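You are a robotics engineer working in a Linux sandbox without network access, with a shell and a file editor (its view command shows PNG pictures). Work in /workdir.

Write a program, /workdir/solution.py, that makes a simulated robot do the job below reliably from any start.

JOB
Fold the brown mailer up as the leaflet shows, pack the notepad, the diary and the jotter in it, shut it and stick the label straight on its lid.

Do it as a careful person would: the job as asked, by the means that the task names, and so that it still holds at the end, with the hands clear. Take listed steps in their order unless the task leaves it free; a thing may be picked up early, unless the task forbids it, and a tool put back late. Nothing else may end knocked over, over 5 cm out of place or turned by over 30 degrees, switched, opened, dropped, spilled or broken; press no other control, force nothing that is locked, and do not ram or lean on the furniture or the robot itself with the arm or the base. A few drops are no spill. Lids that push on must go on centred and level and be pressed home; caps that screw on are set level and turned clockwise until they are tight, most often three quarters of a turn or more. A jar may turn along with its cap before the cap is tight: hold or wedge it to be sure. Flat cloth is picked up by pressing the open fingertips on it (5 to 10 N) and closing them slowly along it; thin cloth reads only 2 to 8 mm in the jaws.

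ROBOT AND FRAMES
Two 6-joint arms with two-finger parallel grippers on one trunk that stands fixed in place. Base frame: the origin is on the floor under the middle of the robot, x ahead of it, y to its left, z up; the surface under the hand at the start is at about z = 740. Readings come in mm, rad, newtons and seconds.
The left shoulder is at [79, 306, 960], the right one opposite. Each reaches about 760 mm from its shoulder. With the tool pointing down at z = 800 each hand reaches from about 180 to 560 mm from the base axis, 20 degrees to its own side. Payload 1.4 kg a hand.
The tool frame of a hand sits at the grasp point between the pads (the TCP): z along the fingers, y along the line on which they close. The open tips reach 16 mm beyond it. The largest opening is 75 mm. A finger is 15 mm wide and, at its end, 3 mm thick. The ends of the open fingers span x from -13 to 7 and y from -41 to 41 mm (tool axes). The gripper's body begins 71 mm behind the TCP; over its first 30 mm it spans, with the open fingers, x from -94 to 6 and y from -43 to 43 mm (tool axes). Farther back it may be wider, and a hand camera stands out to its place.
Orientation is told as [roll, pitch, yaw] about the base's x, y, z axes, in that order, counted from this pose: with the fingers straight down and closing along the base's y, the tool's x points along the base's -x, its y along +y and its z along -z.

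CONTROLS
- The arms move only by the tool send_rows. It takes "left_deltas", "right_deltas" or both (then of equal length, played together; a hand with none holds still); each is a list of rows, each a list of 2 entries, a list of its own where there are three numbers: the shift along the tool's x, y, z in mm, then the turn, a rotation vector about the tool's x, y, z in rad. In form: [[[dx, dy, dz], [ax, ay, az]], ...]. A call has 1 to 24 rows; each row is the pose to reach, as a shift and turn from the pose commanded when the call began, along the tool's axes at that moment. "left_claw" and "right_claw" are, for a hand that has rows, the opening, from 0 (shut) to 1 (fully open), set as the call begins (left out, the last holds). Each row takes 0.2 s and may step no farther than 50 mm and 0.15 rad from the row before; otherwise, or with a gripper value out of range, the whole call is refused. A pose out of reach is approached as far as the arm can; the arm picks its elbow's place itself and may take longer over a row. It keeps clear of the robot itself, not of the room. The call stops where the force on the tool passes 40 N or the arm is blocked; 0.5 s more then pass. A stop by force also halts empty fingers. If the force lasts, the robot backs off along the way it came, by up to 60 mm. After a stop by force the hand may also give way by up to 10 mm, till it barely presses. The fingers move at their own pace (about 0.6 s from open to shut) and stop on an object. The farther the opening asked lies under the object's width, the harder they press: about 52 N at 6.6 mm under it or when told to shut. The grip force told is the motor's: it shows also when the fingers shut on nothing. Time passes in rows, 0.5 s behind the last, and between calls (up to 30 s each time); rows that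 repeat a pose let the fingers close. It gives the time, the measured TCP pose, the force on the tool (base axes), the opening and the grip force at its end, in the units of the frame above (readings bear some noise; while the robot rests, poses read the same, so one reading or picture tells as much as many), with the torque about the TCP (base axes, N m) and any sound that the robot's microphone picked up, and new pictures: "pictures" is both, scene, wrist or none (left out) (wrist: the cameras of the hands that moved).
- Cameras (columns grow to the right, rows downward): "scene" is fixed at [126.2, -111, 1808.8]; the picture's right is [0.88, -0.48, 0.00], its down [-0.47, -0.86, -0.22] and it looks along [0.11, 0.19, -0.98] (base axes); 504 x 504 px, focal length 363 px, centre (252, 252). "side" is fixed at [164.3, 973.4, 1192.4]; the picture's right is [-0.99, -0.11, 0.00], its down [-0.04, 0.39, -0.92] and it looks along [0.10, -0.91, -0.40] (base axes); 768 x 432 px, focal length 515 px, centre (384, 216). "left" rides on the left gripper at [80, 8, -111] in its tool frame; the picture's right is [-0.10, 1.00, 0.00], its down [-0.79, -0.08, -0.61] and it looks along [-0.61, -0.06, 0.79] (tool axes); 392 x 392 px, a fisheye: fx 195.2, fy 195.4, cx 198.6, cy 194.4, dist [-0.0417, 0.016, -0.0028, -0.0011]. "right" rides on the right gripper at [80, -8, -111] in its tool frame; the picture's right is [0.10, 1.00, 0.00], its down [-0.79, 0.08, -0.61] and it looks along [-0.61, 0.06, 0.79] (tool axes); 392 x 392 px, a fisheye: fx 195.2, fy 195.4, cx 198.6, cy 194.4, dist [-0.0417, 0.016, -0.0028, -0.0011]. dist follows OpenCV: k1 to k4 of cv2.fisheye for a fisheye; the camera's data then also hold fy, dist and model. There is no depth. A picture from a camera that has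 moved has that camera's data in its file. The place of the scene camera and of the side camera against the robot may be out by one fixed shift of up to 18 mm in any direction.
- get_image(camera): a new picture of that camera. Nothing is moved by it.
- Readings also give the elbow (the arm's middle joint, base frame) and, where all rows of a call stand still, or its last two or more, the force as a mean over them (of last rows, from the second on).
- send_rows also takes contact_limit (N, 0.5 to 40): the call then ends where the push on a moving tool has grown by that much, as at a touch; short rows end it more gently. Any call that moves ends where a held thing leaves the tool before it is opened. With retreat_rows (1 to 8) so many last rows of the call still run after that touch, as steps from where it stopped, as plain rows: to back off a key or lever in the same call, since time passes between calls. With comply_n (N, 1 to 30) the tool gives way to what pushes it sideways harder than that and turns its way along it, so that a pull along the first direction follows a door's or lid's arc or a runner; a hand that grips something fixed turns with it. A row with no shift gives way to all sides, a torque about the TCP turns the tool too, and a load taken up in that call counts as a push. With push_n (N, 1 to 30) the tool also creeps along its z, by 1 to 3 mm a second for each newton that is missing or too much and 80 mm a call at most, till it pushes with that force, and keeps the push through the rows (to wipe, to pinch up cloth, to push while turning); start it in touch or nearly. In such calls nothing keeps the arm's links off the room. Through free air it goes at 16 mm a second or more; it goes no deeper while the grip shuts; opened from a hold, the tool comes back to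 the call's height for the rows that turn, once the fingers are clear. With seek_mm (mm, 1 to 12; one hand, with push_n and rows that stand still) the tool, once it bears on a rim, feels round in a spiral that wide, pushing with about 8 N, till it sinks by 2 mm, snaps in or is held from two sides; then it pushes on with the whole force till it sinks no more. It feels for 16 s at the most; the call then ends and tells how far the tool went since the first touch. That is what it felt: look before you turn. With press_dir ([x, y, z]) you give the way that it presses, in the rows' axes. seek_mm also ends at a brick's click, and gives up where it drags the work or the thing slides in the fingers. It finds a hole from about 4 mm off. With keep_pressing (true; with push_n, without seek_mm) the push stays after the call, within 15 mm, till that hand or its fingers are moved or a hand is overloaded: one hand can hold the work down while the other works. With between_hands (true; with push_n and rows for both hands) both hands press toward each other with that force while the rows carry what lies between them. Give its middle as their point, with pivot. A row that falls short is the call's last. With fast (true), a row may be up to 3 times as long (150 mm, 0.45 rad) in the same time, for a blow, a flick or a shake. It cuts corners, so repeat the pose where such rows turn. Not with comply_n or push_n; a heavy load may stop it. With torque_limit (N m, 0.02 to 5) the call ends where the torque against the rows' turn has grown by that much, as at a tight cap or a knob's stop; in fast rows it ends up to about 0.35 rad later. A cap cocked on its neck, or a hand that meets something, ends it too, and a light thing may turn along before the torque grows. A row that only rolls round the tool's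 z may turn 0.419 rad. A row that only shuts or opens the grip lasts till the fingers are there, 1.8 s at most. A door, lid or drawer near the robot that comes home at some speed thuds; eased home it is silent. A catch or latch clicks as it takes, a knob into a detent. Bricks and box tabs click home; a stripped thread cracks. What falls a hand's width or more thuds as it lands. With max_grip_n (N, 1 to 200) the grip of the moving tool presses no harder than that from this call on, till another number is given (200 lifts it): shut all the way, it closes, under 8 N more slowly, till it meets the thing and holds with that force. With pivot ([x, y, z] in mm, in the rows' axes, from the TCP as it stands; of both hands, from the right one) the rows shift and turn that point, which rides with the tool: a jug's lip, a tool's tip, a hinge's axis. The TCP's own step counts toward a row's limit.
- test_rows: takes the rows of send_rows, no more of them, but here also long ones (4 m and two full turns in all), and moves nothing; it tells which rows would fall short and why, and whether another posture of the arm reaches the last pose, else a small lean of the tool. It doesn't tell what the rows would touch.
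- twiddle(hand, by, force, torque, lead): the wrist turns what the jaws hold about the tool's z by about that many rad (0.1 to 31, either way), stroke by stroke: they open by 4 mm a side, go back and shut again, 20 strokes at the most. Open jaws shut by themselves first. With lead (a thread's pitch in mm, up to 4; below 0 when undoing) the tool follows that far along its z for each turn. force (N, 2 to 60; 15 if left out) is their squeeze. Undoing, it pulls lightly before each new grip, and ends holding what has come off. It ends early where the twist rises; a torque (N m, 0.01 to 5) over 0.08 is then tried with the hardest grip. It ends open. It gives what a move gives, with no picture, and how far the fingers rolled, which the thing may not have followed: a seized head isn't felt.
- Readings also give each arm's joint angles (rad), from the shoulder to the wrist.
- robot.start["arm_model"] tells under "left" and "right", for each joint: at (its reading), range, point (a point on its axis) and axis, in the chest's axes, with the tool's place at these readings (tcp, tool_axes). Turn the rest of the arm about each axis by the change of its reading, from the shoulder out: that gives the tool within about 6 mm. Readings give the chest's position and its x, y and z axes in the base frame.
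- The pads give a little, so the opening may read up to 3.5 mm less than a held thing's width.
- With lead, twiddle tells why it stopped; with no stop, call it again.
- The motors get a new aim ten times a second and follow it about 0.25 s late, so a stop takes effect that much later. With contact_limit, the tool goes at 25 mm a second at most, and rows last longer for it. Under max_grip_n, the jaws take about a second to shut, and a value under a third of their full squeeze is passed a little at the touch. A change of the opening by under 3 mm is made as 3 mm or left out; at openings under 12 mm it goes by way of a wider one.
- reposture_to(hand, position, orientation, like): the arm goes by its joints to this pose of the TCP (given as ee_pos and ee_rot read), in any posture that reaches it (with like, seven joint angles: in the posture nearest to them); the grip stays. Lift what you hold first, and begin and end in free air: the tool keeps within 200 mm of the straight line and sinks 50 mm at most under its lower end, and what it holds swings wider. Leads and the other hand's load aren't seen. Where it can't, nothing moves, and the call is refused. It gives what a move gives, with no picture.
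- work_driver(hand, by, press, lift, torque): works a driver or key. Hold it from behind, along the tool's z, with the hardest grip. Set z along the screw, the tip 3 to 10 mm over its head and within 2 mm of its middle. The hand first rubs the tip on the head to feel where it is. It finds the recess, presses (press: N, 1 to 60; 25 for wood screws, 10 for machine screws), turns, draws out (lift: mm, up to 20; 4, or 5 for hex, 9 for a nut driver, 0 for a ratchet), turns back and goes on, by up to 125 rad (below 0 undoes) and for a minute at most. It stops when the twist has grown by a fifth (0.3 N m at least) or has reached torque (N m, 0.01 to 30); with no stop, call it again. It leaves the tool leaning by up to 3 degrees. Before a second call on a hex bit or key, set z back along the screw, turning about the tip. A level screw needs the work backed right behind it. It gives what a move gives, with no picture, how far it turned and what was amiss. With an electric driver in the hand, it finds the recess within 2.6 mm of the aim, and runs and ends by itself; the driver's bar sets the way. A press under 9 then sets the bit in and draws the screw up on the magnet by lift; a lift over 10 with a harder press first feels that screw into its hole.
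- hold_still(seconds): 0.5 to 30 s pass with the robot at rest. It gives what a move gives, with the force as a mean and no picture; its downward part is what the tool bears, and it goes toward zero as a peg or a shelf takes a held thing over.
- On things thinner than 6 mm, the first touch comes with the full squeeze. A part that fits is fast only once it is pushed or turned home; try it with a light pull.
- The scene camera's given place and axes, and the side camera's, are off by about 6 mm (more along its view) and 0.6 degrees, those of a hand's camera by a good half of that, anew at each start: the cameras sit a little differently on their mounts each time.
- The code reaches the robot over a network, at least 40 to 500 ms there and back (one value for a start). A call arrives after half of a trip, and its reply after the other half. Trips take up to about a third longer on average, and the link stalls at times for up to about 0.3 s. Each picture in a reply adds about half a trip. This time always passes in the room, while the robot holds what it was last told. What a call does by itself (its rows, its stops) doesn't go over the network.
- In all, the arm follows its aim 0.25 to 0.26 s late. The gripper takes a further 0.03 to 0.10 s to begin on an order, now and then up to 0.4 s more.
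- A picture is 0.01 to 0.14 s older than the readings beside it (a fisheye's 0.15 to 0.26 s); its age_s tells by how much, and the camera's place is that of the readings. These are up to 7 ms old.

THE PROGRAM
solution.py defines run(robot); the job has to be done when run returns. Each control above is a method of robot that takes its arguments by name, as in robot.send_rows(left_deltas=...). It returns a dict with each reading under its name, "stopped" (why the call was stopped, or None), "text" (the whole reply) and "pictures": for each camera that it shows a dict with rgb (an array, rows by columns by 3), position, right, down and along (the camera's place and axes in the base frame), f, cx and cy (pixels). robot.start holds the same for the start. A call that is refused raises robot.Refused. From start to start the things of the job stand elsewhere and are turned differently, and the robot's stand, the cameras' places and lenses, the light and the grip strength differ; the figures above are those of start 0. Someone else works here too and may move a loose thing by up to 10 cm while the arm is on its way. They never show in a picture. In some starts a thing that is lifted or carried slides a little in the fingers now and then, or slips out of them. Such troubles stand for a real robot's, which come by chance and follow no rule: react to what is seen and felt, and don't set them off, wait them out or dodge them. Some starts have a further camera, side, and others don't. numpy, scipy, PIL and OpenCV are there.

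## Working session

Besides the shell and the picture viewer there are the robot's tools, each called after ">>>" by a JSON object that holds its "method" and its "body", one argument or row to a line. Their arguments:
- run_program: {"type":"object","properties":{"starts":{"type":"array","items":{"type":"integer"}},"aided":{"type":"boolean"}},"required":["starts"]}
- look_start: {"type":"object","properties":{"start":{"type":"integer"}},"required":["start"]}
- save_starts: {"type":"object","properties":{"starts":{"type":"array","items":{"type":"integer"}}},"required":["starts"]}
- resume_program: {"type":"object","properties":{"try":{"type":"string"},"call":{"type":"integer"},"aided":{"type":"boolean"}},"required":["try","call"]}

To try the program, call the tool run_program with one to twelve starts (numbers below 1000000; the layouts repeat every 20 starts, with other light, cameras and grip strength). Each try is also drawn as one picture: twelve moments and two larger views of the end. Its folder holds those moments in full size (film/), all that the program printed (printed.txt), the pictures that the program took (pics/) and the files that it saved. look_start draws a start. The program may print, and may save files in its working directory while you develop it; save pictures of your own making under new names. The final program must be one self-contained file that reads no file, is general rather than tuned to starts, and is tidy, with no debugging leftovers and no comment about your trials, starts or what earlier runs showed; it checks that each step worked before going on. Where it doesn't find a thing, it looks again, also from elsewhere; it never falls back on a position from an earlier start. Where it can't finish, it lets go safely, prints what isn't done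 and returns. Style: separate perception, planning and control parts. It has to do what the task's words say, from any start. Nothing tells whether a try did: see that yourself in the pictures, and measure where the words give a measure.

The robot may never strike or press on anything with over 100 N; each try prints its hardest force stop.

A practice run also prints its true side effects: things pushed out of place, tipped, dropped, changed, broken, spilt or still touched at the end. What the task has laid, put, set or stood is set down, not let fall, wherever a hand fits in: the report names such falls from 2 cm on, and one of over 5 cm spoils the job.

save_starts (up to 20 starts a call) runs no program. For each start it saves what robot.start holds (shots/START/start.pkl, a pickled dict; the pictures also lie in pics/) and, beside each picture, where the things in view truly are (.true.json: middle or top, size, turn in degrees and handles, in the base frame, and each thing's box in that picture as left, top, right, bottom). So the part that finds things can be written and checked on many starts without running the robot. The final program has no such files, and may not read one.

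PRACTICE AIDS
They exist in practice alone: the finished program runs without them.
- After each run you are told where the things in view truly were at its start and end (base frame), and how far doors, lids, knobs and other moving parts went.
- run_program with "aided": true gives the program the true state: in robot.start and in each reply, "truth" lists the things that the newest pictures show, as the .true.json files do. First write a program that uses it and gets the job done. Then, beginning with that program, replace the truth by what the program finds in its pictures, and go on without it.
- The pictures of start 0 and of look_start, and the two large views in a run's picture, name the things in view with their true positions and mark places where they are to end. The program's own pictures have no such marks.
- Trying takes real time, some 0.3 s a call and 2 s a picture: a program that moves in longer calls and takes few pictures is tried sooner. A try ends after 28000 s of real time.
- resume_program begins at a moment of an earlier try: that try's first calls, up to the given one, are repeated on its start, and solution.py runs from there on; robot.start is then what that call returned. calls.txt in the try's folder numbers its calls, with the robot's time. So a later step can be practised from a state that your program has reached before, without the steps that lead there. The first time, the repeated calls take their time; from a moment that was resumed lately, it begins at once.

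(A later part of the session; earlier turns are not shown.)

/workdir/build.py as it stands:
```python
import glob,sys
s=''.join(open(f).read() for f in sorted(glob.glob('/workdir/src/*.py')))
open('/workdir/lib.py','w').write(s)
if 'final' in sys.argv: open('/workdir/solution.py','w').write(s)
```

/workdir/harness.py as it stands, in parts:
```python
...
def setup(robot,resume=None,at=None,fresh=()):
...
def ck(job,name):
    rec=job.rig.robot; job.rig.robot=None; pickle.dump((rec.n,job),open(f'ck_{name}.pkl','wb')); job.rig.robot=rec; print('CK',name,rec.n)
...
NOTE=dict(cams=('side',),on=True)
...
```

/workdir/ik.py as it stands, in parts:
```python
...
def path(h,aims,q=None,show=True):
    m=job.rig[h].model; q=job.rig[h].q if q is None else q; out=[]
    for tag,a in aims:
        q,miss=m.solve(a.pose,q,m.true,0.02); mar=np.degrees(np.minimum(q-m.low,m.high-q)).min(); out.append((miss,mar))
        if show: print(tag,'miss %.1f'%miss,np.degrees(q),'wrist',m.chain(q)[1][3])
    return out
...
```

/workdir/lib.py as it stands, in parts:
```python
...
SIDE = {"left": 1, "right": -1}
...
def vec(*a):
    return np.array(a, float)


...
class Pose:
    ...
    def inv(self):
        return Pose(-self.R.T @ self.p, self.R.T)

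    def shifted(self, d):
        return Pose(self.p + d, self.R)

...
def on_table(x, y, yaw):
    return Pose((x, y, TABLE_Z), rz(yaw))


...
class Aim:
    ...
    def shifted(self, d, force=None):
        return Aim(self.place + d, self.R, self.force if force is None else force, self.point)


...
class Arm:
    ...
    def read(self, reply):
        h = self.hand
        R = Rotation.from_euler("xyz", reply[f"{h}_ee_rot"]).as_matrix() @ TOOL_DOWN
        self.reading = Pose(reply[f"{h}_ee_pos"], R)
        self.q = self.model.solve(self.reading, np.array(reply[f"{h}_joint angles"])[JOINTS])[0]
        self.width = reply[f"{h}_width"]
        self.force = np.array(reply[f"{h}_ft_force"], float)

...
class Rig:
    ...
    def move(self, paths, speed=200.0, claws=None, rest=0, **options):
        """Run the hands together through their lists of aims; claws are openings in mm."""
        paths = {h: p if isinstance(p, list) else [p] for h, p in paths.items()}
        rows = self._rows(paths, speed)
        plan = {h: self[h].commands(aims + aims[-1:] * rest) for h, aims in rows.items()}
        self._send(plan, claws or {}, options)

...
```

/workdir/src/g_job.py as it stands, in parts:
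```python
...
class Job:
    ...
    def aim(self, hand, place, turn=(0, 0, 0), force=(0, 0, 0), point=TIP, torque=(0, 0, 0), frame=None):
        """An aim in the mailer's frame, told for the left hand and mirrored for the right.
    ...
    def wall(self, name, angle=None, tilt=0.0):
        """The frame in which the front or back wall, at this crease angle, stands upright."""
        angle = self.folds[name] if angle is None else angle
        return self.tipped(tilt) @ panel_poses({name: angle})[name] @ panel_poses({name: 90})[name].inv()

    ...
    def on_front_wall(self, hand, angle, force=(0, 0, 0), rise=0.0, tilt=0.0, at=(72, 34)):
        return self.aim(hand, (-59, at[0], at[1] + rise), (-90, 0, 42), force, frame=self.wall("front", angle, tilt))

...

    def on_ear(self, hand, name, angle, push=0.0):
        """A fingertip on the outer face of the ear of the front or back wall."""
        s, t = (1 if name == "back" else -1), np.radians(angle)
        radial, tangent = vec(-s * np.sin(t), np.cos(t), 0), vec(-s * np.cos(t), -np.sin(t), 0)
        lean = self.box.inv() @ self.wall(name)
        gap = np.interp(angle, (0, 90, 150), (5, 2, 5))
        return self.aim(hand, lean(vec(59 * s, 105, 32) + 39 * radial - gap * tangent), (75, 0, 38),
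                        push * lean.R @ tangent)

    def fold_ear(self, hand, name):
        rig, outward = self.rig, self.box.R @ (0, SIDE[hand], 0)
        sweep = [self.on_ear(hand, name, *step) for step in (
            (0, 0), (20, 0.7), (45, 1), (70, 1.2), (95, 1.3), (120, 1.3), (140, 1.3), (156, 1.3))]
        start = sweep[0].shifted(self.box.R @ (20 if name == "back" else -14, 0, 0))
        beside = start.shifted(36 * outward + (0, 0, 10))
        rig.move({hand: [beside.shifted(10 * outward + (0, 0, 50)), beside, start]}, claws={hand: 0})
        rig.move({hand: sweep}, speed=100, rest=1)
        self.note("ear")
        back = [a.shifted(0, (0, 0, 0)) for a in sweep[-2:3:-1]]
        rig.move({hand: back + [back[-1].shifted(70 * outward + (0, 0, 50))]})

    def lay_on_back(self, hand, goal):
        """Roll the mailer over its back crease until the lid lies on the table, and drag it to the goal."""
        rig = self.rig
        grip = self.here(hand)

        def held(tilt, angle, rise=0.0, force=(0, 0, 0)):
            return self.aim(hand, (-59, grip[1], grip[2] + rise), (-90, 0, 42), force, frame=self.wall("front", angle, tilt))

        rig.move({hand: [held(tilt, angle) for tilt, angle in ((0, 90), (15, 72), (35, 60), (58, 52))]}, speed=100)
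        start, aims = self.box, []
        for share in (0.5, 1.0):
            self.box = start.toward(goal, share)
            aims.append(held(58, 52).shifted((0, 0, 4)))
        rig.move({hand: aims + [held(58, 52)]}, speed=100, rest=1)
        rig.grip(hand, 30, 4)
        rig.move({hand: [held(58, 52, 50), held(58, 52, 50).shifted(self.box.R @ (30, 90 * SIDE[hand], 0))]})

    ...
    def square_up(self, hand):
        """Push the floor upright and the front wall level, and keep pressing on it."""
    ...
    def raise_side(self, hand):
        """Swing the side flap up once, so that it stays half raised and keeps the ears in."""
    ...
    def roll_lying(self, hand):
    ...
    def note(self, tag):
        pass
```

```bash
cd /workdir && cat src/c_vision.py src/d_scene.py && sed -n 86,110p src/a_geometry.py && cat mont.py tl.py && ls runs/053*/ runs/053*/pics && cat runs/053*/log.txt
```

```text
# =============================================================================
# Perception
# =============================================================================

class Picture:
    """A camera's picture with its lens, its given pose and its colour classes."""

    def __init__(self, name, data):
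        self.name = name
        self.rgb = np.asarray(data["rgb"])
        axes = np.column_stack([data["right"], data["down"], data["along"]])
        self.pose = Pose(data["position"], Rotation.from_matrix(axes).as_matrix())
        self.focal = vec(data["f"], data.get("fy", data["f"]))
        self.centre = vec(data["cx"], data["cy"]) - 0.5
        self.dist = np.array(data["dist"], float) if data.get("model") == "fisheye" else None
        self.smooth = cv2.GaussianBlur(self.rgb.astype(np.float32), (0, 0), 0.6) + 2.0
        red, green, blue = np.moveaxis(self.smooth, 2, 0)
        self.light = self.smooth.mean(2)
        self.warm, self.yellow = np.log(red / green), np.log(green / blue)
        self.table = (self.warm < -0.06) & (self.yellow > -0.3) & (self.light > 22)
        self.card = (self.warm > 0.09) & (self.warm + self.yellow > 0.3) & (self.yellow > 0.13) & (self.light > 25)

    def project(self, points, pose=None):
        """Pixels of base-frame points, seen from the given pose."""
        pose = pose or self.pose
        local = (np.asarray(points, float) - pose.p) @ pose.R
        if self.dist is None:
            return self.centre + self.focal * local[..., :2] / np.maximum(local[..., 2:], 1.0)
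        radius = np.hypot(local[..., 0], local[..., 1]) + 1e-9
        angle = np.arctan2(radius, local[..., 2])
        return self.centre + self.focal * local[..., :2] * (self._bent(np.minimum(angle, 1.7)) / radius)[..., None]

    def _bent(self, angle):
        k, t = self.dist, angle * angle
        return angle * (1 + t * (k[0] + t * (k[1] + t * (k[2] + t * k[3]))))

    def rays(self, pixels):
        """Unit directions of pixels in the camera's own axes."""
        xy = (np.asarray(pixels, float) - self.centre) / self.focal
        radius = np.linalg.norm(xy, axis=-1, keepdims=True) + 1e-9
        if self.dist is None:
            angle = np.arctan(radius)
        else:
            angles = np.linspace(0, 1.7, 400)
            angle = np.interp(radius, self._bent(angles), angles)
        return np.concatenate([xy / radius * np.sin(angle), np.cos(angle)], -1)

    def inside(self, pixels):
        height, width = self.light.shape
        ok = ((pixels >= 2) & (pixels <= (width - 3, height - 3))).all(-1)
        if self.dist is not None:
            ok &= np.linalg.norm(pixels - self.centre, axis=-1) < 192
        return ok

    @staticmethod
    def sample(layer, pixels):
        flat = np.asarray(pixels, np.float32).reshape(-1, 2)
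        layer = layer.astype(np.float32, copy=False)
        planes = [layer] if layer.ndim == 2 else np.moveaxis(layer, 2, 0)
        values = [ndimage.map_coordinates(p, flat.T[::-1], order=1) for p in planes]
        return np.stack(values, -1).reshape(np.shape(pixels)[:-1] + layer.shape[2:])


class Shape:
    """The mailer's panels and edge samples, placed by a pose and crease angles."""

    def __init__(self, spacing=5.0):
        self.samples = {}
        for name, (_, _, _, outline) in PANELS.items():
            points, normals = outline_samples(outline, spacing)
            rim, _ = outline_samples(outline, 12.0)
            self.samples[name] = (points, normals)

    def edges(self, pose, folds):
        """Edge points on both faces, the edge's direction there and its outward normal."""
        poses = panel_poses(folds)
        faces, along, outward = [], [], []
        for name, (points, normals) in self.samples.items():
            place = pose @ poses[name]
            zero = np.zeros((len(points), 1))
            faces.append(np.stack([place(np.hstack([points, zero + z])) for z in (0, CARD)], 1))
            along.append(np.hstack([-normals[:, 1:], normals[:, :1], zero]) @ place.R.T)
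            outward.append(np.hstack([normals, zero]) @ place.R.T)
        return np.concatenate(faces), np.concatenate(along), np.concatenate(outward)

    @staticmethod
    def mask(picture, camera, pose, folds, scale=2):
        """The mailer's silhouette, drawn `scale` times finer than the picture."""
        mask = np.zeros(np.array(picture.light.shape) * scale, np.uint8)
        for name, place in panel_poses(folds).items():
            corners = np.array(PANELS[name][3], float)
            steps = np.linspace(0, 1, 6, endpoint=False)[:, None]
            rim = (corners[:, None] + steps * (np.roll(corners, -1, 0) - corners)[:, None]).reshape(-1, 2)
            for z in (0, CARD / 2, CARD):
                pixels = picture.project((pose @ place)(np.column_stack([rim, np.full(len(rim), z)])), camera)
                pixels = np.clip((pixels + 0.5) * scale - 0.5, -4000, 4000)
                cv2.fillPoly(mask, [np.round(pixels * 8).astype(np.int32)], 1, shift=3)
        return mask


SHAPE = Shape()


def silhouette(picture, camera, pose, folds):
    """Edge samples on the mailer's outline: (index, face), pixel, outward normal in the picture."""
    faces, along, _ = SHAPE.edges(pose, folds)
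    pixels = picture.project(faces, camera)
    tangent = picture.project(faces[:, 0] + along, camera) - pixels[:, 0]
    tangent /= np.linalg.norm(tangent, axis=1, keepdims=True) + 1e-9
    normal = tangent[:, ::-1] * (1, -1)
    mask = SHAPE.mask(picture, camera, pose, folds)
    found = []
    for sign in (1, -1):
        face = (sign * np.einsum("nfk,nk->nf", pixels, normal)).argmax(1)
        pixel = pixels[np.arange(len(face)), face]
        ok = picture.inside(pixel)
        for reach in (1.5, 3.0):
            probe = np.round((pixel + sign * reach * normal + 0.5) * 2 - 0.5).astype(int)
            probe = np.clip(probe, 0, np.array(mask.shape[::-1]) - 1)
            ok &= mask[probe[:, 1], probe[:, 0]] == 0
        found.append((np.flatnonzero(ok), face[ok], pixel[ok], sign * normal[ok]))
    return [np.concatenate(part) for part in zip(*found)]


def card_edges(picture, pixels, normals, reach):
    """How far along each normal the nearest step from card to table lies (nan: none)."""
    steps = np.arange(-reach - 3, reach + 3.01, 0.5)
    line = pixels[:, None] + steps[:, None] * normals[:, None]
    seen = picture.inside(line)
    card = (picture.sample(picture.card, line) > 0.5) & seen
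    table = (picture.sample(picture.table, line) > 0.5) & seen
    colour = picture.sample(picture.smooth, line)
    level = colour[..., 0] - colour[..., 1] - 0.04 * colour[..., 1]
    k = np.arange(6, len(steps) - 6)
    middle = (level[:, k - 4] + level[:, k + 5]) / 2
    crossing = (level[:, k] >= middle) & (level[:, k + 1] < middle) & card[:, k - 5] & table[:, k + 6]
    offset = steps[k] + 0.5 * (level[:, k] - middle) / np.maximum(level[:, k] - level[:, k + 1], 1e-6)
    offset = np.where(crossing, offset, np.inf)
    best = offset[np.arange(len(offset)), np.abs(offset).argmin(1)]
    return np.where(np.isfinite(best), best, np.nan)


def fit_edges(pictures, state, sigmas, reaches, start=None):
    """Fit parameters so that the mailer's drawn outline lies on its edges in the pictures.

    state(x) gives (camera poses, the mailer's pose, crease angles); the prior on x is zero
    with these sigmas.  Returns x, its covariance and the share of the outline that was matched.
    """
    sigmas = np.asarray(sigmas, float)
    x = np.zeros(len(sigmas)) if start is None else np.array(start, float)
    for reach in reaches:
        cameras, pose, folds = state(x)
        matches, drawn = [], 0
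        for picture, camera in zip(pictures, cameras):
            index, face, pixel, normal = silhouette(picture, camera, pose, folds)
            offset = card_edges(picture, pixel, normal, reach) if len(index) else np.zeros(0)
            ok = np.isfinite(offset)
            matches.append((index[ok], face[ok], pixel[ok] + offset[ok, None] * normal[ok], normal[ok]))
            drawn += len(index)

        def residuals(y):
            cams, place, angles = state(y)
            faces = SHAPE.edges(place, angles)[0]
            return np.concatenate([np.einsum("nk,nk->n", p.project(faces[i, f], c) - target, n)
                                   for p, c, (i, f, target, n) in zip(pictures, cams, matches)])

        r = residuals(x)
        nudges = np.diag(sigmas * 1e-3)
        J = np.column_stack([(residuals(x + d) - r) * 1e3 for d in nudges])
        step, scale = np.zeros(len(x)), max(0.6, reach / 4)
        for _ in range(8):
            weight = 0.5 / scale ** 2 / (1 + ((r + J @ step) / scale) ** 2) ** 2
            H = J.T @ (J * weight[:, None]) + np.eye(len(x))
            step = -np.linalg.solve(H, J.T @ (weight * r) + x / sigmas)
        x = x + step * sigmas
    matched = np.sum(np.abs(r + J @ step) < 1.2)
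    return x, np.linalg.inv(H) * np.outer(sigmas, sigmas), matched, drawn


def table_grid(step, x_range=(100, 860), y_range=(-660, 700), z=TABLE_Z):
    xs, ys = np.arange(*x_range, step), np.arange(*y_range, step)
    X, Y = np.meshgrid(xs, ys, indexing="ij")
    return np.stack([X, Y, np.full(X.shape, z)], -1).astype(float)


def from_above(picture, layer, grid, camera=None):
    """A layer of a picture as it lies on a level grid; zero where the picture shows nothing."""
    pixels = picture.project(grid, camera)
    return picture.sample(layer, pixels) * picture.inside(pixels)


def find_blank(pictures):
    """The flat blank's rough pose: where its outline best covers card and is ringed by table."""
    step, half = 4.0, 80
    grid = table_grid(step, (-150, 900), (-700, 700))
    evidence = sum(from_above(p, p.card.astype(np.float32) - p.table, grid) for p in pictures).astype(np.float32)
    best = (-np.inf, None)
    for yaw in np.arange(-60, 60.1, 2.0):
        stencil = np.zeros((2 * half + 1,) * 2, np.uint8)
        for _, _, _, outline in PANELS.values():
            cells = np.array(outline) @ rz(yaw)[:2, :2].T / step + half
            cv2.fillPoly(stencil, [np.round(cells[:, ::-1] * 8).astype(np.int32)], 1, shift=3)
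        ringed = 2.0 * stencil - cv2.dilate(stencil, np.ones((13, 13), np.uint8))
        score = cv2.matchTemplate(evidence, ringed.astype(np.float32), cv2.TM_CCORR) / stencil.sum()
        i, j = np.unravel_index(score.argmax(), score.shape)
        if score[i, j] > best[0]:
            best = (score[i, j], on_table(*grid[i + half, j + half, :2], yaw))
    return best[1] if best[0] > 0.4 else None


def locate_camera(picture, camera, mailer):
    """A camera's pose in the flat blank's frame, with its covariance; None if too little is seen."""
    def state(x):
        return [Pose(camera.p + x[:3], rot(np.radians(x[3:])) @ camera.R)], mailer, {}

    x, covariance, matched, drawn = fit_edges([picture], state, [15] * 3 + [4] * 3, [24, 16, 10, 6, 3, 2, 2])
    if matched < max(90, 0.4 * drawn):
        return None
    return mailer.inv() @ state(x)[0][0], covariance + np.diag([0.15] * 3 + [0.004] * 3)


class Calibration:
    """Finds the arms' errors, the fixed cameras' poses and the blank's pose from views of the flat blank."""

    FIXED_SIGMA = vec(11, 11, 12, 0.6, 0.6, 0.6)

    def __init__(self, models, mailer):
        self.models, self.mailer = models, mailer
        self.views, self.fixed = [], {}

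    def joints(self, picture):
        """The joint readings at which a hand camera's picture was taken."""
        model = self.models[picture.name]
        return model.solve(picture.pose @ model.mount.inv(), model.at)[0]

    def camera(self, picture):
        if picture.name in self.models:
            return self.models[picture.name].camera(self.joints(picture))
        return self.fixed.get(picture.name, picture.pose)

    def add(self, picture):
        found = locate_camera(picture, self.camera(picture), self.mailer)
        if found:
            q = self.joints(picture) if picture.name in self.models else None
            torque = None if q is None else self.models[picture.name].gravity_torque(q)
            self.views.append((picture.name, picture.pose, q, torque, found[0], np.linalg.cholesky(found[1])))
            self._solve()
        return found is not None

    def _solve(self):
        count = len(ArmModel.ERROR_MEAN)

        def errors(x, hand):
            first = 3 + count * HANDS.index(hand)
            return ArmModel.ERROR_MEAN + ArmModel.ERROR_SIGMA * x[first:first + count]

        def residuals(x):
            mailer, out = on_table(*x[:3]), [x[3:]]
            for name, given, q, torque, local, root in self.views:
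                seen = mailer @ local
                expected = given if q is None else self.models[name].camera(q, errors(x, name), torque)
                miss = np.r_[expected.p - seen.p, np.degrees(rotvec(expected.R @ seen.R.T))]
                miss = miss / self.FIXED_SIGMA if q is None else np.linalg.solve(root, miss)
                out.append(miss / (1 + miss @ miss / 25) ** 0.25)
            return np.concatenate(out)

        x = np.r_[self.mailer.p[:2], self.mailer.yaw, np.concatenate(
            [(self.models[h].errors - ArmModel.ERROR_MEAN) / ArmModel.ERROR_SIGMA for h in HANDS])]
        x = least_squares(residuals, x, method="lm", xtol=1e-4, ftol=1e-4).x
        self.mailer = on_table(*x[:3])
        for hand in HANDS:
            self.models[hand].errors = errors(x, hand)
        self.fixed = {name: self.mailer @ local for name, _, q, _, local, _ in self.views if q is None}

    def gap(self, other):
        """Distance (mm) and angle (rad) to another pose."""
        return np.linalg.norm(other.p - self.p), np.linalg.norm(rotvec(self.R.T @ other.R))

    @property
    def yaw(self):
        return np.degrees(np.arctan2(self.R[1, 0], self.R[0, 0]))


def on_table(x, y, yaw):
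    return Pose((x, y, TABLE_Z), rz(yaw))


# ---- The die-cut blank ------------------------------------------------------

CARD = 3.0


def arc(u, v, radius, start, end, n=6):
    return [(u + radius * np.cos(a), v + radius * np.sin(a)) for a in np.radians(np.linspace(start, end, n))]


def both_sides(half):
    return half + [(u, -v) for u, v in reversed(half)]
import sys,cv2,glob,os,numpy as np
# mont.py run cols height item[:x0,y0,x1,y1] ...   item = glob in runs/<run>*/pics (or a path); writes v/a.png
run,cols,H=sys.argv[1],int(sys.argv[2]),int(sys.argv[3]); ims=[]
if os.path.exists('/workdir/v/a.png'): os.remove('/workdir/v/a.png')
for a in sys.argv[4:]:
    f,*c=a.split(':')
    for f in sorted(glob.glob(f) if '/' in f else glob.glob(f'/workdir/runs/{run}*/pics/{f}.png')):
        im=cv2.imread(f)
        if c: x0,y0,x1,y1=map(int,c[0].split(',')); im=im[y0:y1,x0:x1]
        im=(255*(im/255.)**.8).astype(np.uint8)
        im=cv2.resize(im,(int(im.shape[1]*H/im.shape[0]),H),interpolation=cv2.INTER_CUBIC if H>im.shape[0] else cv2.INTER_AREA)
        cv2.putText(im,f.split('/')[-1][:-4],(3,14),0,.5,(0,255,255),1); ims.append(im)
rows=[np.hstack(ims[i:i+cols]) for i in range(0,len(ims),cols)]; W=max(r.shape[1] for r in rows)
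cv2.imwrite('/workdir/v/a.png',np.vstack([np.pad(r,((0,0),(0,W-r.shape[1]),(0,0))) for r in rows]))
import json,glob,pickle,numpy as np,cv2
def truth(s):
    T={}
    for f in glob.glob(f'/workdir/shots/{s}/pics/*.true.json'):
        for t in json.load(open(f))['things']: T[t['name']]=t
    return T
def start(s): return pickle.load(open(f'/workdir/shots/{s}/start.pkl','rb'))
def proj(c,P):
    P=np.asarray(P,float)-np.array(c['position'])
    x,y,z=P@np.array(c['right']),P@np.array(c['down']),P@np.array(c['along'])
    if c.get('model')=='fisheye':
        r=np.hypot(x,y)+1e-9; th=np.arctan2(r,z); k=c['dist']; t2=th*th
        d=th*(1+t2*(k[0]+t2*(k[1]+t2*(k[2]+t2*k[3]))))
        return np.stack([c['cx']+c['f']*d*x/r,c['cy']+c['fy']*d*y/r],-1)
    return np.stack([c['cx']+c['f']*x/z,c['cy']+c['f']*y/z],-1)
def rect(c,ctr,a,ur,vr,z,k=2):
    u=np.arange(ur[1],ur[0],-1/k); v=np.arange(vr[1],vr[0],-1/k)
    V,U=np.meshgrid(v,u)
    P=np.stack([ctr[0]+U*np.cos(a)-V*np.sin(a),ctr[1]+U*np.sin(a)+V*np.cos(a),0*U+z],-1)
    p=proj(c,P).astype(np.float32)
    return cv2.remap(c['rgb'],p[...,0]-.5,p[...,1]-.5,cv2.INTER_CUBIC)
def save(n,im): cv2.imwrite('/workdir/v/'+n+'.png',im[...,::-1])
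def mpose(T):
    import lib
    m=T['brown mailer']; a=m['yaw']+90
    P=lib.panel_poses({}); 
    H={'left inner wall':(0,222.4),'right inner wall':(0,-222.4),'left front ear':(-82.7,152),'right front ear':(-82.7,-152),'left back ear':(82.7,152),'right back ear':(82.7,-152)}
    A=[(0,0)]; B=[m['centre'][:2]]
    for n,h in H.items():
        if 'brown mailer '+n in T: A.append(h); B.append(T['brown mailer '+n]['handles'][0][:2])
    A=np.array(A,float);B=np.array(B,float)
    if len(A)>2:
        a0=A-A.mean(0); b0=B-B.mean(0); a=np.degrees(np.arctan2((a0[:,0]*b0[:,1]-a0[:,1]*b0[:,0]).sum(),(a0*b0).sum()))
    c=B.mean(0)-lib.rz(a)[:2,:2]@A.mean(0)
    return lib.on_table(*c,a)
def overlay(pic,cam,pose,folds,k=2,all=False):
    import lib
    im=cv2.resize(pic.rgb,None,fx=k,fy=k,interpolation=cv2.INTER_CUBIC)
    px=pic.project(lib.SHAPE.edges(pose,folds)[0][:,1],cam) if all else lib.silhouette(pic,cam,pose,folds)[2]
    for p in px:
        if np.abs(p).max()<3000: cv2.circle(im,tuple(np.round((p+.5)*k-.5).astype(int).tolist()),1,(255,0,255),-1)
    return im
runs/053_start15/:
calls.txt
ck
film
film.png
log.txt
pics
printed.txt
solution.py

runs/053_start15/pics:
140_scene.json
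140_scene.png
141_side.json
141_side.png
142_scene.json
142_scene.png
145_side.json
145_side.png
150_side.json
150_side.png
152_side.json
152_side.png
155_side.json
155_side.png
156_scene.json
156_scene.png
163_side.json
163_side.png
164_scene.json
164_scene.png
166_side.json
166_side.png
167_scene.json
167_scene.png
172_side.json
172_side.png
173_left.json
173_left.png
174_right.json
174_right.png
p109_loc_side.png
p109_side.pkl
p110_loc_scene.png
p110_scene.pkl
p113_lifted_side.png
p113_side.pkl
p117_side.pkl
p117_under_side.png
p119_raised_side.png
p119_side.pkl
p122_loc_side.png
p122_side.pkl
p123_loc_scene.png
p123_scene.pkl
p129_loc_side.png
p129_side.pkl
p130_loc_scene.png
p130_scene.pkl
p132_loc_side.png
p132_side.pkl
p133_loc_scene.png
p133_scene.pkl
p138_exc_side.png
p138_side.pkl
p139_exc_left.png
p139_left.pkl
p140_exc_right.png
p140_right.pkl
resumed at 108 off 0.4
  TRUE[110] loc [385.7 -21.7   0.5] ypr [0.5 0.1 0. ] back=58 front=88 Lbe=76 Lfe=87 Lw=13 Rfe=1 | ~
 [112] lifted l [-32.6 250.4  26.9] e[-2.6  0.4 -1.1] r1 F[-0.3  0.5  2.2] w0 | r [-42.6 -53.4  89.3] e[1.9 1.4 1.9] r1 F[-0.4  1.2 -3.1] w3
  TRUE[113] lifted [388.2 -21.3  29.3] ypr [ 0.4 27.5 -0.5] back=58 front=62 Lfe=87 Rfe=1 | ~Lbe=76 Lw=13
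 [116] under l [-27.2 210.2  25.3] e[ 0.8  4.1 -1.5] r1 F[-1.   2.6  1.6] w0 | r [-59.8 -60.6  30.7] e[ 3.4 -5.8 -1.2] r2 F[-0.  -5.3 14.8] w3
  TRUE[117] under [387.9 -28.7   0.5] ypr [-1.7  0.  -0. ] back=58 front=80 Lbe=76 Lfe=87 Li=7 Lo=11 Lt=8 Rfe=1 | ~Lw=13
 [118] raised l [-12.  104.3 106. ] e[-2.  -8.4  3.5] r2 F[-2.6  2.6 -1.9] w0 | r [-60.1 -59.2  31. ] e[ 3.2 -4.4 -0.9] r1 F[ 0.5 -4.5 13.8] w3
  TRUE[119] raised [387.8 -28.7   0.5] ypr [-1.6  0.  -0. ] back=58 front=80 Lbe=87 Lfe=88 Li=6 Lo=85 Lt=7 Lw=13 Rfe=1 | ~
  TRUE[123] loc [387.8 -28.5   0.5] ypr [-1.7 -0.  -0. ] back=58 front=89 Lfe=87 Li=1 Lt=1 Rfe=1 | ~Lbe=87 Lo=41 Lw=13
  TRUE[130] loc [385.6 -26.9   0.6] ypr [-0.7 -0.  -0. ] front=89 Lbe=76 Lfe=87 Li=1 Lo=41 Lt=1 Rfe=1 | ~back=58 Lw=13
  TRUE[133] loc [364.5 104.8   0.4] ypr [-0.5  0.   0.1] back=59 front=89 Lbe=76 Lfe=87 Li=1 Lo=41 Lt=1 Rfe=1 | ~Lw=13
   [137] stopped in row 7 (right hand): the force on the tool passed its limit at 40 N (the readings are from after the stop); the commanded pose is now the measured one
EXC Blocked stopped in row 7 (right hand): the force on the tool passed its limit at 40 N (the readings are from after the stop); the commanded pose is now the measured one [('run', 12), ('fold_ear', 960), ('move', 648), ('_send', 717)]
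 [137] at exc l [-53.   71.5  31.2] e[-0.9 -0.3 -2.8] r1 F[-0.2 -0.1  1.6] w3 | r [ 105.7 -179.1   50.5] e[0. 0. 0.] r0 F[ 3.5  0.6 -0.3] w0
  TRUE[140] exc ([365.0, 105.0, 742.0], 0.0, 0) front=89 Lbe=76 Lfe=87 Li=1 Lo=41 Lt=1
```

View /workdir/start0/pics/000_side.png

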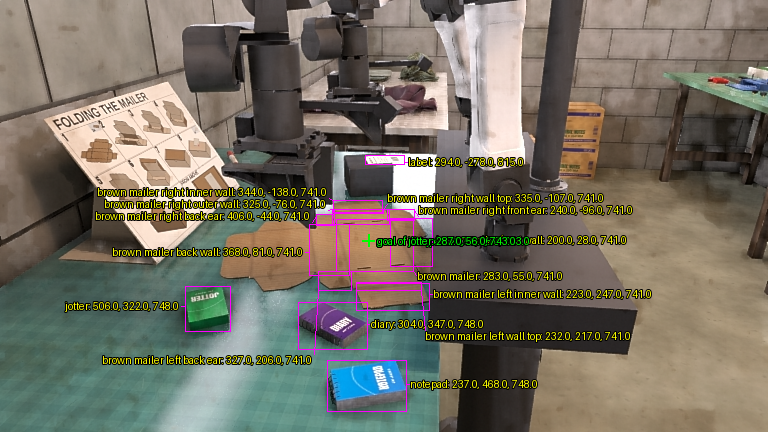

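```bash
cd /workdir && python3 - <<'E'
import re
s=open('src/g_job.py').read()
old=s[s.index('    def on_ear('):s.index('    def lay_on_back(')]
new='''    def on_ear(self, hand, name, angle, push=0.0):
        """A fingertip on the outer face of the ear of the front or back wall."""
        s, t = (1 if name == "back" else -1), np.radians(angle)
        radial, tangent = vec(-s * np.sin(t), np.cos(t), 0), vec(-s * np.cos(t), -np.sin(t), 0)
        lean = self.box.inv() @ self.wall(name)
        gap = np.interp(angle, (0, 90, 150), (5, 2, 5))
        yaw = np.interp(angle, (0, 20, 45, 70), (30, 45, 62, 75)) if name == "back" else 75
        return self.aim(hand, lean(vec(59 * s, 105, 32) + 39 * radial - gap * tangent), (yaw, 0, 38),
                        push * lean.R @ tangent)

    def by(self, hand, aim, d, force=None):
        """An aim shifted along the mailer's axes, told for the left hand and mirrored for the right."""
        return aim.shifted(self.box.R @ (vec(1, SIDE[hand], 1) * d), force)

    def fold_ear(self, hand, name):
        rig = self.rig
        sweep = [self.on_ear(hand, name, *step) for step in (
            (0, 0), (20, 0.7), (45, 1), (70, 1.2), (95, 1.3), (120, 1.3), (140, 1.3), (156, 1.3))]
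        approach = ((20, 26, 70), (20, 20, 10), (20, 0, 0)) if name == "back" else ((-14, 0, 70), (-14, 0, 0))
        rig.move({hand: [self.by(hand, sweep[0], d) for d in approach]}, claws={hand: 0})
        rig.move({hand: sweep}, speed=100, rest=1)
        self.note("ear")
        back = [a.shifted(0, (0, 0, 0)) for a in sweep[-2:3:-1]]
        rig.move({hand: back + [self.by(hand, back[-1], (0, 50, 70))]})

'''
s=s.replace(old,new)
open('src/g_job.py','w').write(s)
E
python3 build.py
cat > solution.py <<'E'
import sys
sys.path.insert(0,'/workdir')
from harness import *
@guard
def run(robot):
    job,rec=setup(robot,('053',133)); rig=job.rig
    A=job.aim; here=job.here; L,R='left','right'
    job.box=on_table(366,125,0); rig.move({L:[rig[L].aim.shifted((0,0,2),(0,0,0)),job.on_front_wall(L,90,rise=2),job.on_front_wall(L,90,(0,0,-8))]},speed=80,rest=1); job.locate()
    NOTE['on']=False
    job.fold_ear(R,'front'); job.fold_ear(R,'back'); job.locate()
    NOTE['on']=True
    job.raise_side(R); job.locate(); ck(job,'flaps')
    job.lay_on_back(L,on_table(270,60,0)); job.locate(); ck(job,'laid')
    job.square_up(R); job.locate(); ck(job,'square')
    job.roll_lying(L); ck(job,'rolled')
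E
```

```text
(no output)
```

>>> {"method": "resume_program", "body": {
  "try": "runs/053_start15",
  "call": 133,
  "aided": true
}}

```text
start 15: the program ran to its end; ended at 219 s after 7 calls; force stops 0; side effects: order box front is still touched; picture: runs/054_start15/film.png
truly, at the start (base frame, mm): brown mailer middle [322.0, -11.0, 741.0], turned -82.0 degrees; notepad middle [342.0, 322.0, 748.0], turned -13.0 degrees; brown mailer inside top [326.0, -10.0, 743.0], turned -82.0 degrees; diary middle [472.0, 390.0, 748.0], turned 6.0 degrees; jotter middle [472.0, 270.0, 748.0], turned -127.0 degrees; label middle [506.0, -268.0, 815.0], turned -88.0 degrees; brown mailer front wall middle [235.0, -23.0, 741.0], turned to 0.0 degrees (shut 90.0, open 0.0); brown mailer left inner wall middle [295.0, 189.0, 741.0], turned to 0.0 degrees (shut 90.0, open 0.0); brown mailer right front ear middle [254.0, -153.0, 741.0], turned to -0.0 degrees (shut 90.0, open 0.0); brown mailer right outer wall middle [341.0, -147.0, 741.0], turned to 0.0 degrees (shut 90.0, open 0.0); brown mailer left wall top middle [299.0, 157.0, 741.0], turned to 0.0 degrees (shut 90.0, open 0.0); brown mailer left back ear middle [390.0, 131.0, 741.0], turned to 0.0 degrees (shut 90.0, open 0.0); brown mailer left front ear middle [219.0, 107.0, 741.0], turned to -0.0 degrees (shut 90.0, open 0.0); brown mailer back wall middle [410.0, 1.0, 741.0], turned to -0.0 degrees (shut 90.0, open 0.0); brown mailer left outer wall middle [304.0, 125.0, 741.0], turned to 0.0 degrees (shut 90.0, open 0.0); brown mailer right wall top middle [345.0, -179.0, 741.0], turned to 0.0 degrees (shut 90.0, open 0.0)
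truly, at the end (base frame, mm): brown mailer middle [359.0, 124.0, 741.0], turned -91.0 degrees; notepad middle [342.0, 322.0, 748.0], turned -13.0 degrees; brown mailer inside top [363.0, 124.0, 743.0], turned -91.0 degrees; diary middle [472.0, 390.0, 748.0], turned 6.0 degrees; jotter middle [474.0, 273.0, 748.0], turned -127.0 degrees; label middle [506.0, -268.0, 815.0], turned -88.0 degrees; brown mailer left front ear middle [327.0, 231.0, 770.0], turned to 87.0 degrees (shut 90.0, open 0.0); brown mailer right front ear middle [298.0, -6.0, 769.0], turned to 0.9 degrees (shut 90.0, open 0.0); brown mailer left outer wall middle [361.0, 255.0, 760.0], turned to 40.6 degrees (shut 90.0, open 0.0); brown mailer front wall middle [300.0, 125.0, 770.0], turned to 89.0 degrees (shut 90.0, open 0.0); brown mailer left wall top middle [361.0, 279.0, 782.0], turned to 1.3 degrees (shut 90.0, open 0.0); brown mailer right wall top middle [357.0, -46.0, 742.0], turned to -0.3 degrees (shut 90.0, open 0.0); brown mailer right outer wall middle [357.0, -13.0, 742.0], turned to 0.1 degrees (shut 90.0, open 0.0); brown mailer right inner wall middle [357.0, -78.0, 742.0], turned to 0.3 degrees (shut 90.0, open 0.0); brown mailer left back ear middle [412.0, 235.0, 778.0], turned to 75.6 degrees (shut 90.0, open 0.0); brown mailer left inner wall middle [361.0, 302.0, 803.0], turned to 1.3 degrees (shut 90.0, open 0.0)
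truly, parts that move: brown mailer front wall turns from 90 (shut) to 0 (open) degrees: 0 at the start, 0 to 89.1 on the way, 89 at the end; brown mailer left inner wall turns from 90 (shut) to 0 (open) degrees: 0 at the start, -0.1 to 7 on the way, 1.3 at the end; brown mailer right front ear turns from 90 (shut) to 0 (open) degrees: -0 at the start, -0 to 1 on the way, 0.9 at the end; brown mailer right outer wall turns from 90 (shut) to 0 (open) degrees: 0 at the start, 0 to 0.2 on the way, 0.1 at the end; brown mailer left wall top turns from 90 (shut) to 0 (open) degrees: 0 at the start, 0 to 7.6 on the way, 1.3 at the end; brown mailer left back ear turns from 90 (shut) to 0 (open) degrees: 0 at the start, 0 to 86.8 on the way, 75.6 at the end; brown mailer left front ear turns from 90 (shut) to 0 (open) degrees: -0 at the start, -0 to 88.4 on the way, 87 at the end; brown mailer back wall turns from 90 (shut) to 0 (open) degrees: -0 at the start, -0 to 59.1 on the way, 59.1 at the end
```

```bash
cd /workdir && cat runs/054*/log.txt
```

```text
resumed at 133 off 0.4
  TRUE[136] loc [359.2 123.9   0.7] ypr [-0.7 -0.1 -0.1] back=59 front=89 Lbe=76 Lfe=87 Li=1 Lo=41 Lt=1 Lw=13 | ~Rfe=1
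EXC Blocked the right hand cannot reach [327.  46. 773.] [('run', 10), ('fold_ear', 965), ('move', 647), ('commands', 618)]
 [137] at exc l [-53.6  73.4  30.5] e[-0.5  0.9 -3.5] r1 F[ 0.  -2.4  6.6] w3 | r [ -80.8 -144.7   30.8] e[-2.2 -0.7 -1.1] r0 F[ 0.6 -0.8  3.1] w0
  TRUE[140] exc ([359.0, 124.0, 741.0], -1.0, 0) front=89 Lbe=76 Lfe=87 Li=1 Lo=41 Lt=1 Rfe=1
```

```bash
cd /workdir && sed -i 's/job.box=on_table(366,125,0); rig.move.*$//' solution.py && python3 - <<'E'
s=open('src/g_job.py').read()
s=s.replace('''if name == "back" else 75
''','''if name == "back" else \\
            np.interp(angle, (45, 120), (75, 62))
''')
open('src/g_job.py','w').write(s)
E
python3 build.py
```

```text
(no output)
```

>>> {"method": "resume_program", "body": {
  "try": "runs/053_start15",
  "call": 133,
  "aided": true
}}

```text
start 15: the program ran to its end; ended at 286 s after 52 calls; force stops 0; side effects: order box front is still touched; order box left side is still touched; picture: runs/055_start15/film.png
truly, at the start (base frame, mm): brown mailer middle [322.0, -11.0, 741.0], turned -82.0 degrees; notepad middle [342.0, 322.0, 748.0], turned -13.0 degrees; brown mailer inside top [326.0, -10.0, 743.0], turned -82.0 degrees; diary middle [472.0, 390.0, 748.0], turned 6.0 degrees; jotter middle [472.0, 270.0, 748.0], turned -127.0 degrees; label middle [506.0, -268.0, 815.0], turned -88.0 degrees; brown mailer front wall middle [235.0, -23.0, 741.0], turned to 0.0 degrees (shut 90.0, open 0.0); brown mailer left inner wall middle [295.0, 189.0, 741.0], turned to 0.0 degrees (shut 90.0, open 0.0); brown mailer right front ear middle [254.0, -153.0, 741.0], turned to -0.0 degrees (shut 90.0, open 0.0); brown mailer right outer wall middle [341.0,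 -147.0, 741.0], turned to 0.0 degrees (shut 90.0, open 0.0); brown mailer left wall top middle [299.0, 157.0, 741.0], turned to 0.0 degrees (shut 90.0, open 0.0); brown mailer left back ear middle [390.0, 131.0, 741.0], turned to 0.0 degrees (shut 90.0, open 0.0); brown mailer left front ear middle [219.0, 107.0, 741.0], turned to -0.0 degrees (shut 90.0, open 0.0); brown mailer back wall middle [410.0, 1.0, 741.0], turned to -0.0 degrees (shut 90.0, open 0.0); brown mailer left outer wall middle [304.0, 125.0, 741.0], turned to 0.0 degrees (shut 90.0, open 0.0); brown mailer right wall top middle [345.0, -179.0, 741.0], turned to 0.0 degrees (shut 90.0, open 0.0)
truly, at the end (base frame, mm): brown mailer middle [333.0, 53.0, 800.0], turned -103.0 degrees; notepad middle [342.0, 322.0, 748.0], turned -13.0 degrees; brown mailer inside top [335.0, 52.0, 796.0], turned -103.0 degrees; diary middle [472.0, 390.0, 748.0], turned 6.0 degrees; jotter middle [475.0, 277.0, 748.0], turned -130.0 degrees; label middle [506.0, -268.0, 815.0], turned -88.0 degrees; brown mailer front wall middle [361.0, 46.0, 858.0], turned to 92.3 degrees (shut 90.0, open 0.0); brown mailer left outer wall middle [386.0, 154.0, 800.0], turned to 84.7 degrees (shut 90.0, open 0.0); brown mailer left front ear middle [383.0, 149.0, 832.0], turned to 89.4 degrees (shut 90.0, open 0.0); brown mailer left wall top middle [418.0, 151.0, 800.0], turned to -21.8 degrees (shut 90.0, open 0.0); brown mailer left inner wall middle [447.0, 164.0, 800.0], turned to -10.4 degrees (shut 90.0, open 0.0); brown mailer right front ear middle [335.0, -56.0, 832.0], turned to 88.5 degrees (shut 90.0, open 0.0); brown mailer back wall middle [361.0, 46.0, 741.0], turned to 90.2 degrees (shut 90.0, open 0.0); brown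 mailer right outer wall middle [329.0, -75.0, 800.0], turned to 55.5 degrees (shut 90.0, open 0.0); brown mailer right back ear middle [336.0, -57.0, 768.0], turned to 87.3 degrees (shut 90.0, open 0.0); brown mailer left lid wing middle [473.0, 142.0, 744.0], turned to 6.9 degrees (shut 90.0, open 0.0)
truly, parts that move: brown mailer front wall turns from 90 (shut) to 0 (open) degrees: 0 at the start, 0 to 92.3 on the way, 92.3 at the end; brown mailer left inner wall turns from 90 (shut) to 0 (open) degrees: 0 at the start, -10.6 to 1.8 on the way, -10.4 at the end; brown mailer right front ear turns from 90 (shut) to 0 (open) degrees: -0 at the start, -0 to 167.2 on the way, 88.5 at the end; brown mailer right outer wall turns from 90 (shut) to 0 (open) degrees: 0 at the start, 0 to 85 on the way, 55.5 at the end; brown mailer left wall top turns from 90 (shut) to 0 (open) degrees: 0 at the start, -21.8 to 3.2 on the way, -21.8 at the end; brown mailer left back ear turns from 90 (shut) to 0 (open) degrees: 0 at the start, 0 to 89.2 on the way, 89.2 at the end; brown mailer left front ear turns from 90 (shut) to 0 (open) degrees: -0 at the start, -0 to 89.4 on the way, 89.4 at the end; brown mailer back wall turns from 90 (shut) to 0 (open) degrees: -0 at the start, -0 to 90.7 on the way, 90.2 at the end
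```

```bash
cd /workdir && cat runs/055*/log.txt
```

```text
resumed at 133 off 0.4
  TRUE[141] loc [364.2 104.7   0.5] ypr [-0.6  0.1 -0. ] front=89 Lbe=76 Lfe=87 Li=1 Lo=41 Lt=1 Rbe=74 Rfe=87 | ~back=57 Lw=13
 [143] lifted l [-43.9  72.3  87.1] e[ 0.6 -0.9  1.6] r0 F[-0.3 -0.2 -1.9] w3 | r [ -32.4 -250.2   26. ] e[-2.4 -0.2 -2. ] r0 F[ 0.6 -1.2  1.7] w0
  TRUE[144] lifted [365.3 104.1  29. ] ypr [-1.1 28.   0. ] front=62 Lbe=76 Lfe=87 Li=1 Lo=41 Lt=1 Rfe=87 | ~back=57 Lw=13 Rbe=74
 [147] under l [-61.4  77.9  28.9] e[ 1.6  4.7 -1.2] r1 F[ 0.2  3.  14.3] w3 | r [ -28.6 -210.9   20.5] e[-0.6 -4.8 -6.2] r2 F[-3.  -4.1  1. ] w0
  TRUE[148] under [364.2 111.    0.5] ypr [ 0.8  0.  -0. ] front=81 Lbe=76 Lfe=87 Li=1 Lo=40 Lt=1 Rfe=87 Ri=6 Ro=9 Rt=7 | ~back=58 Lw=13 Rbe=74
 [149] raised l [-61.9  77.   29.3] e[ 1.2  3.8 -0.8] r1 F[ 0.2  3.2 12.7] w3 | r [ -10.  -101.3  111.9] e[ 0.  11.4  9.4] r3 F[-0.8 -2.8 -2.5] w0
  TRUE[150] raised [364.9 111.4   0.6] ypr [ 1.2 -0.1 -0. ] front=80 Lfe=87 Li=1 Lo=40 Lt=1 Rbe=87 Rfe=88 Ri=7 Ro=85 Rt=7 | ~back=58 Lbe=76 Lw=13
  TRUE[154] loc [365.  111.2   0.4] ypr [1.2 0.  0. ] back=58 front=89 Lbe=76 Lfe=87 Li=1 Lo=40 Lt=1 Rfe=87 Ri=1 Rt=1 | ~Lw=13 Rbe=87 Ro=41
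CK flaps 154
  TRUE[160] loc [294.3  60.   50.7] ypr [ 0.2 56.9  0. ] Lbe=76 Lfe=86 Li=1 Lo=41 Lt=1 Rbe=74 Rfe=87 Ri=1 Ro=41 Rt=1 | ~back=57 front=58 Lw=13
     box [267.6  59.9] 0.2 tilt 56.9
CK laid 160
 [164] anchored l [173.  126.1   3.3] e[-0.6  1.4 -1.3] r1 F[ 2.7  0.9 12.2] w0 | r [ -5.3  17.  148.3] e[-0.6 -1.  -2. ] r0 F[ 0.6 -0.2  2.8] w0
  TRUE[165] anchored [294.1  60.1  50.8] ypr [ 0.1 57.1 -0. ] back=57 front=58 Lbe=76 Lfe=86 Lo=30 Rfe=87 | ~Rbe=74 Ri=1 Ro=41 Rt=1
 [166] square l [173.1 126.2   3.3] e[-0.5  1.5 -1.4] r1 F[ 4.6  0.9 11.3] w0 | r [ 80.3  11.2 120.1] e[-11.9  -6.8  -5.7] r3 F[-5.3 -4.3 16.8] w0
  TRUE[167] square [318.4  60.1  60.2] ypr [ 0.1 82.5  0.1] back=82 front=92 Lbe=76 Lfe=85 Lo=-1 Lt=-1 Rfe=88 | ~Rbe=74 Ri=1 Ro=41 Rt=1
 [168] pressed l [172.6 124.9  64.4] e[-1.   0.3 -0.2] r0 F[-0.2  0.7 -2.1] w0 | r [ 93.7  12.7 117.7] e[ 1.5 -5.3 -8.2] r1 F[-1.8 -3.3 12.7] w0
  TRUE[169] pressed [326.1  60.4  61.1] ypr [ 0.3 90.6 -0.1] back=91 front=92 Lbe=76 Lfe=86 Lo=8 Lt=-1 Lw=7 Rfe=88 | ~Rbe=74 Ri=1 Ro=41 Rt=1
  TRUE[171] loc [326.1  60.4  61.1] ypr [ 0.3 90.6 -0.1] back=91 front=92 Lbe=76 Lfe=86 Lo=8 Lt=-1 Lw=7 Rfe=88 | ~Rbe=74 Ri=1 Ro=41 Rt=1
     box [266.6  59.9] 0.3 tilt 90.6
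CK square 171
 [172] behind l [ 54.9 199.   43.7] e[-1.7  0.4 -1.3] r1 F[ 0.5 -0.8  2.4] w44 | r [ 95.1  12.5 117.6] e[ 1.8 -5.2 -8.3] r1 F[-1.3 -2.4 11.4] w0
  TRUE[173] behind [326.3  60.4  61.2] ypr [ 0.4 90.7 -0.1] back=91 front=92 Lbe=76 Lfe=86 Li=2 Lo=8 Lt=2 Rbe=86 Rfe=88 Ro=36 | ~Lw=7 Ri=1 Rt=1
 [174] swung l [152.8 121.6  44.5] e[ 3.  15.8 -0.5] r3 F[-2.2  9.5  2.2] w44 | r [ 96.2   8.8 118.2] e[ 2.9 -8.9 -7.7] r2 F[ 0.8 -4.1 13.5] w0
  TRUE[175] swung [327.2  59.1  60.6] ypr [-8.  90.   0.1] back=90 front=92 Lbe=88 Lfe=89 Li=-2 Lo=70 Lt=3 Lw=7 Rfe=88 Ro=47 | ~Rbe=86 Ri=1 Rt=1
 [176] pressed l [152.9 121.6  44.3] e[ 3.1 15.8 -0.7] r2 F[-2.7  8.9  2.2] w44 | r [ 96.3   1.  108.4] e[-10.2  -7.8 -11.1] r3 F[-4.1 -3.3 25.2] w0
  TRUE[177] pressed [327.2  59.   60.6] ypr [-8.1 90.   0. ] back=90 front=92 Lbe=88 Lfe=89 Li=-1 Lo=70 Lt=3 Lw=7 Rfe=88 Ro=47 | ~Rbe=86 Ri=1 Rt=1
 [178] roll l [156.  114.9  45.9] e[12.1 25.1  0.9] r3 F[ 1.5 17.7  3. ] w43 | r [100.    3.1 112.1] e[-6.5 -5.7 -7.4] r3 F[-6.6 -9.6 25.7] w0
  TRUE[179] roll [330.1  56.6  60.8] ypr [-10.5  90.4   0. ] back=90 front=92 Lbe=89 Lfe=89 Li=-8 Lo=74 Lt=1 Lw=7 Rfe=88 Ro=51 | ~Rbe=86 Ri=1 Rt=1
 [180] roll l [135.4 107.9  50.3] e[ 4.9 28.6  5.3] r4 F[ 5.7 17.4  6.4] w43 | r [104.   -0.2 112.5] e[-2.5 -9.  -7. ] r3 F[-7.2 -8.  25. ] w0
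  TRUE[181] roll [331.5  54.2  60.7] ypr [-13.2  90.1   0.1] back=90 front=92 Lbe=89 Lfe=89 Li=-8 Lo=82 Lt=-16 Lw=7 Rfe=88 Ro=55 | ~Rbe=86 Ri=1 Rt=1
 [182] roll l [119.  116.8  50.4] e[ 3.5 39.7  5.4] r6 F[ 8.6 15.3  6.5] w43 | r [106.1  -1.9 112.4] e[ -0.4 -10.7  -7.1] r3 F[-10.   -6.6  26.8] w0
  TRUE[183] roll [331.6  53.9  60.7] ypr [-13.2  90.1   0. ] back=90 front=92 Lbe=89 Lfe=89 Li=-11 Lo=85 Lt=-22 Lw=7 Rfe=88 Ro=56 | ~Rbe=86 Ri=1 Rt=1
 [184] roll l [ 83.5 128.   57.6] e[-19.3  45.6  12.6] r9 F[ 4.8 10.1  5.3] w44 | r [106.   -4.6 110.5] e[ -0.5 -13.4  -9. ] r3 F[-8.4 -2.6 25.5] w0
  TRUE[185] roll [331.5  52.9  60.8] ypr [-12.9  90.1  -0. ] back=90 front=92 Lbe=89 Lfe=89 Li=-10 Lo=85 Lt=-22 Rbe=87 Rfe=88 Ro=56 | ~Lw=7 Ri=1 Rt=1
CK rolled 185
```

```bash
cd /workdir && python3 mont.py 055 3 330 'p16[059]*_side:200,40,560,300' 'p17[359]*_side:200,40,560,300' 'p18[15]*_side:200,40,560,300'
```

```text
(no output)
```

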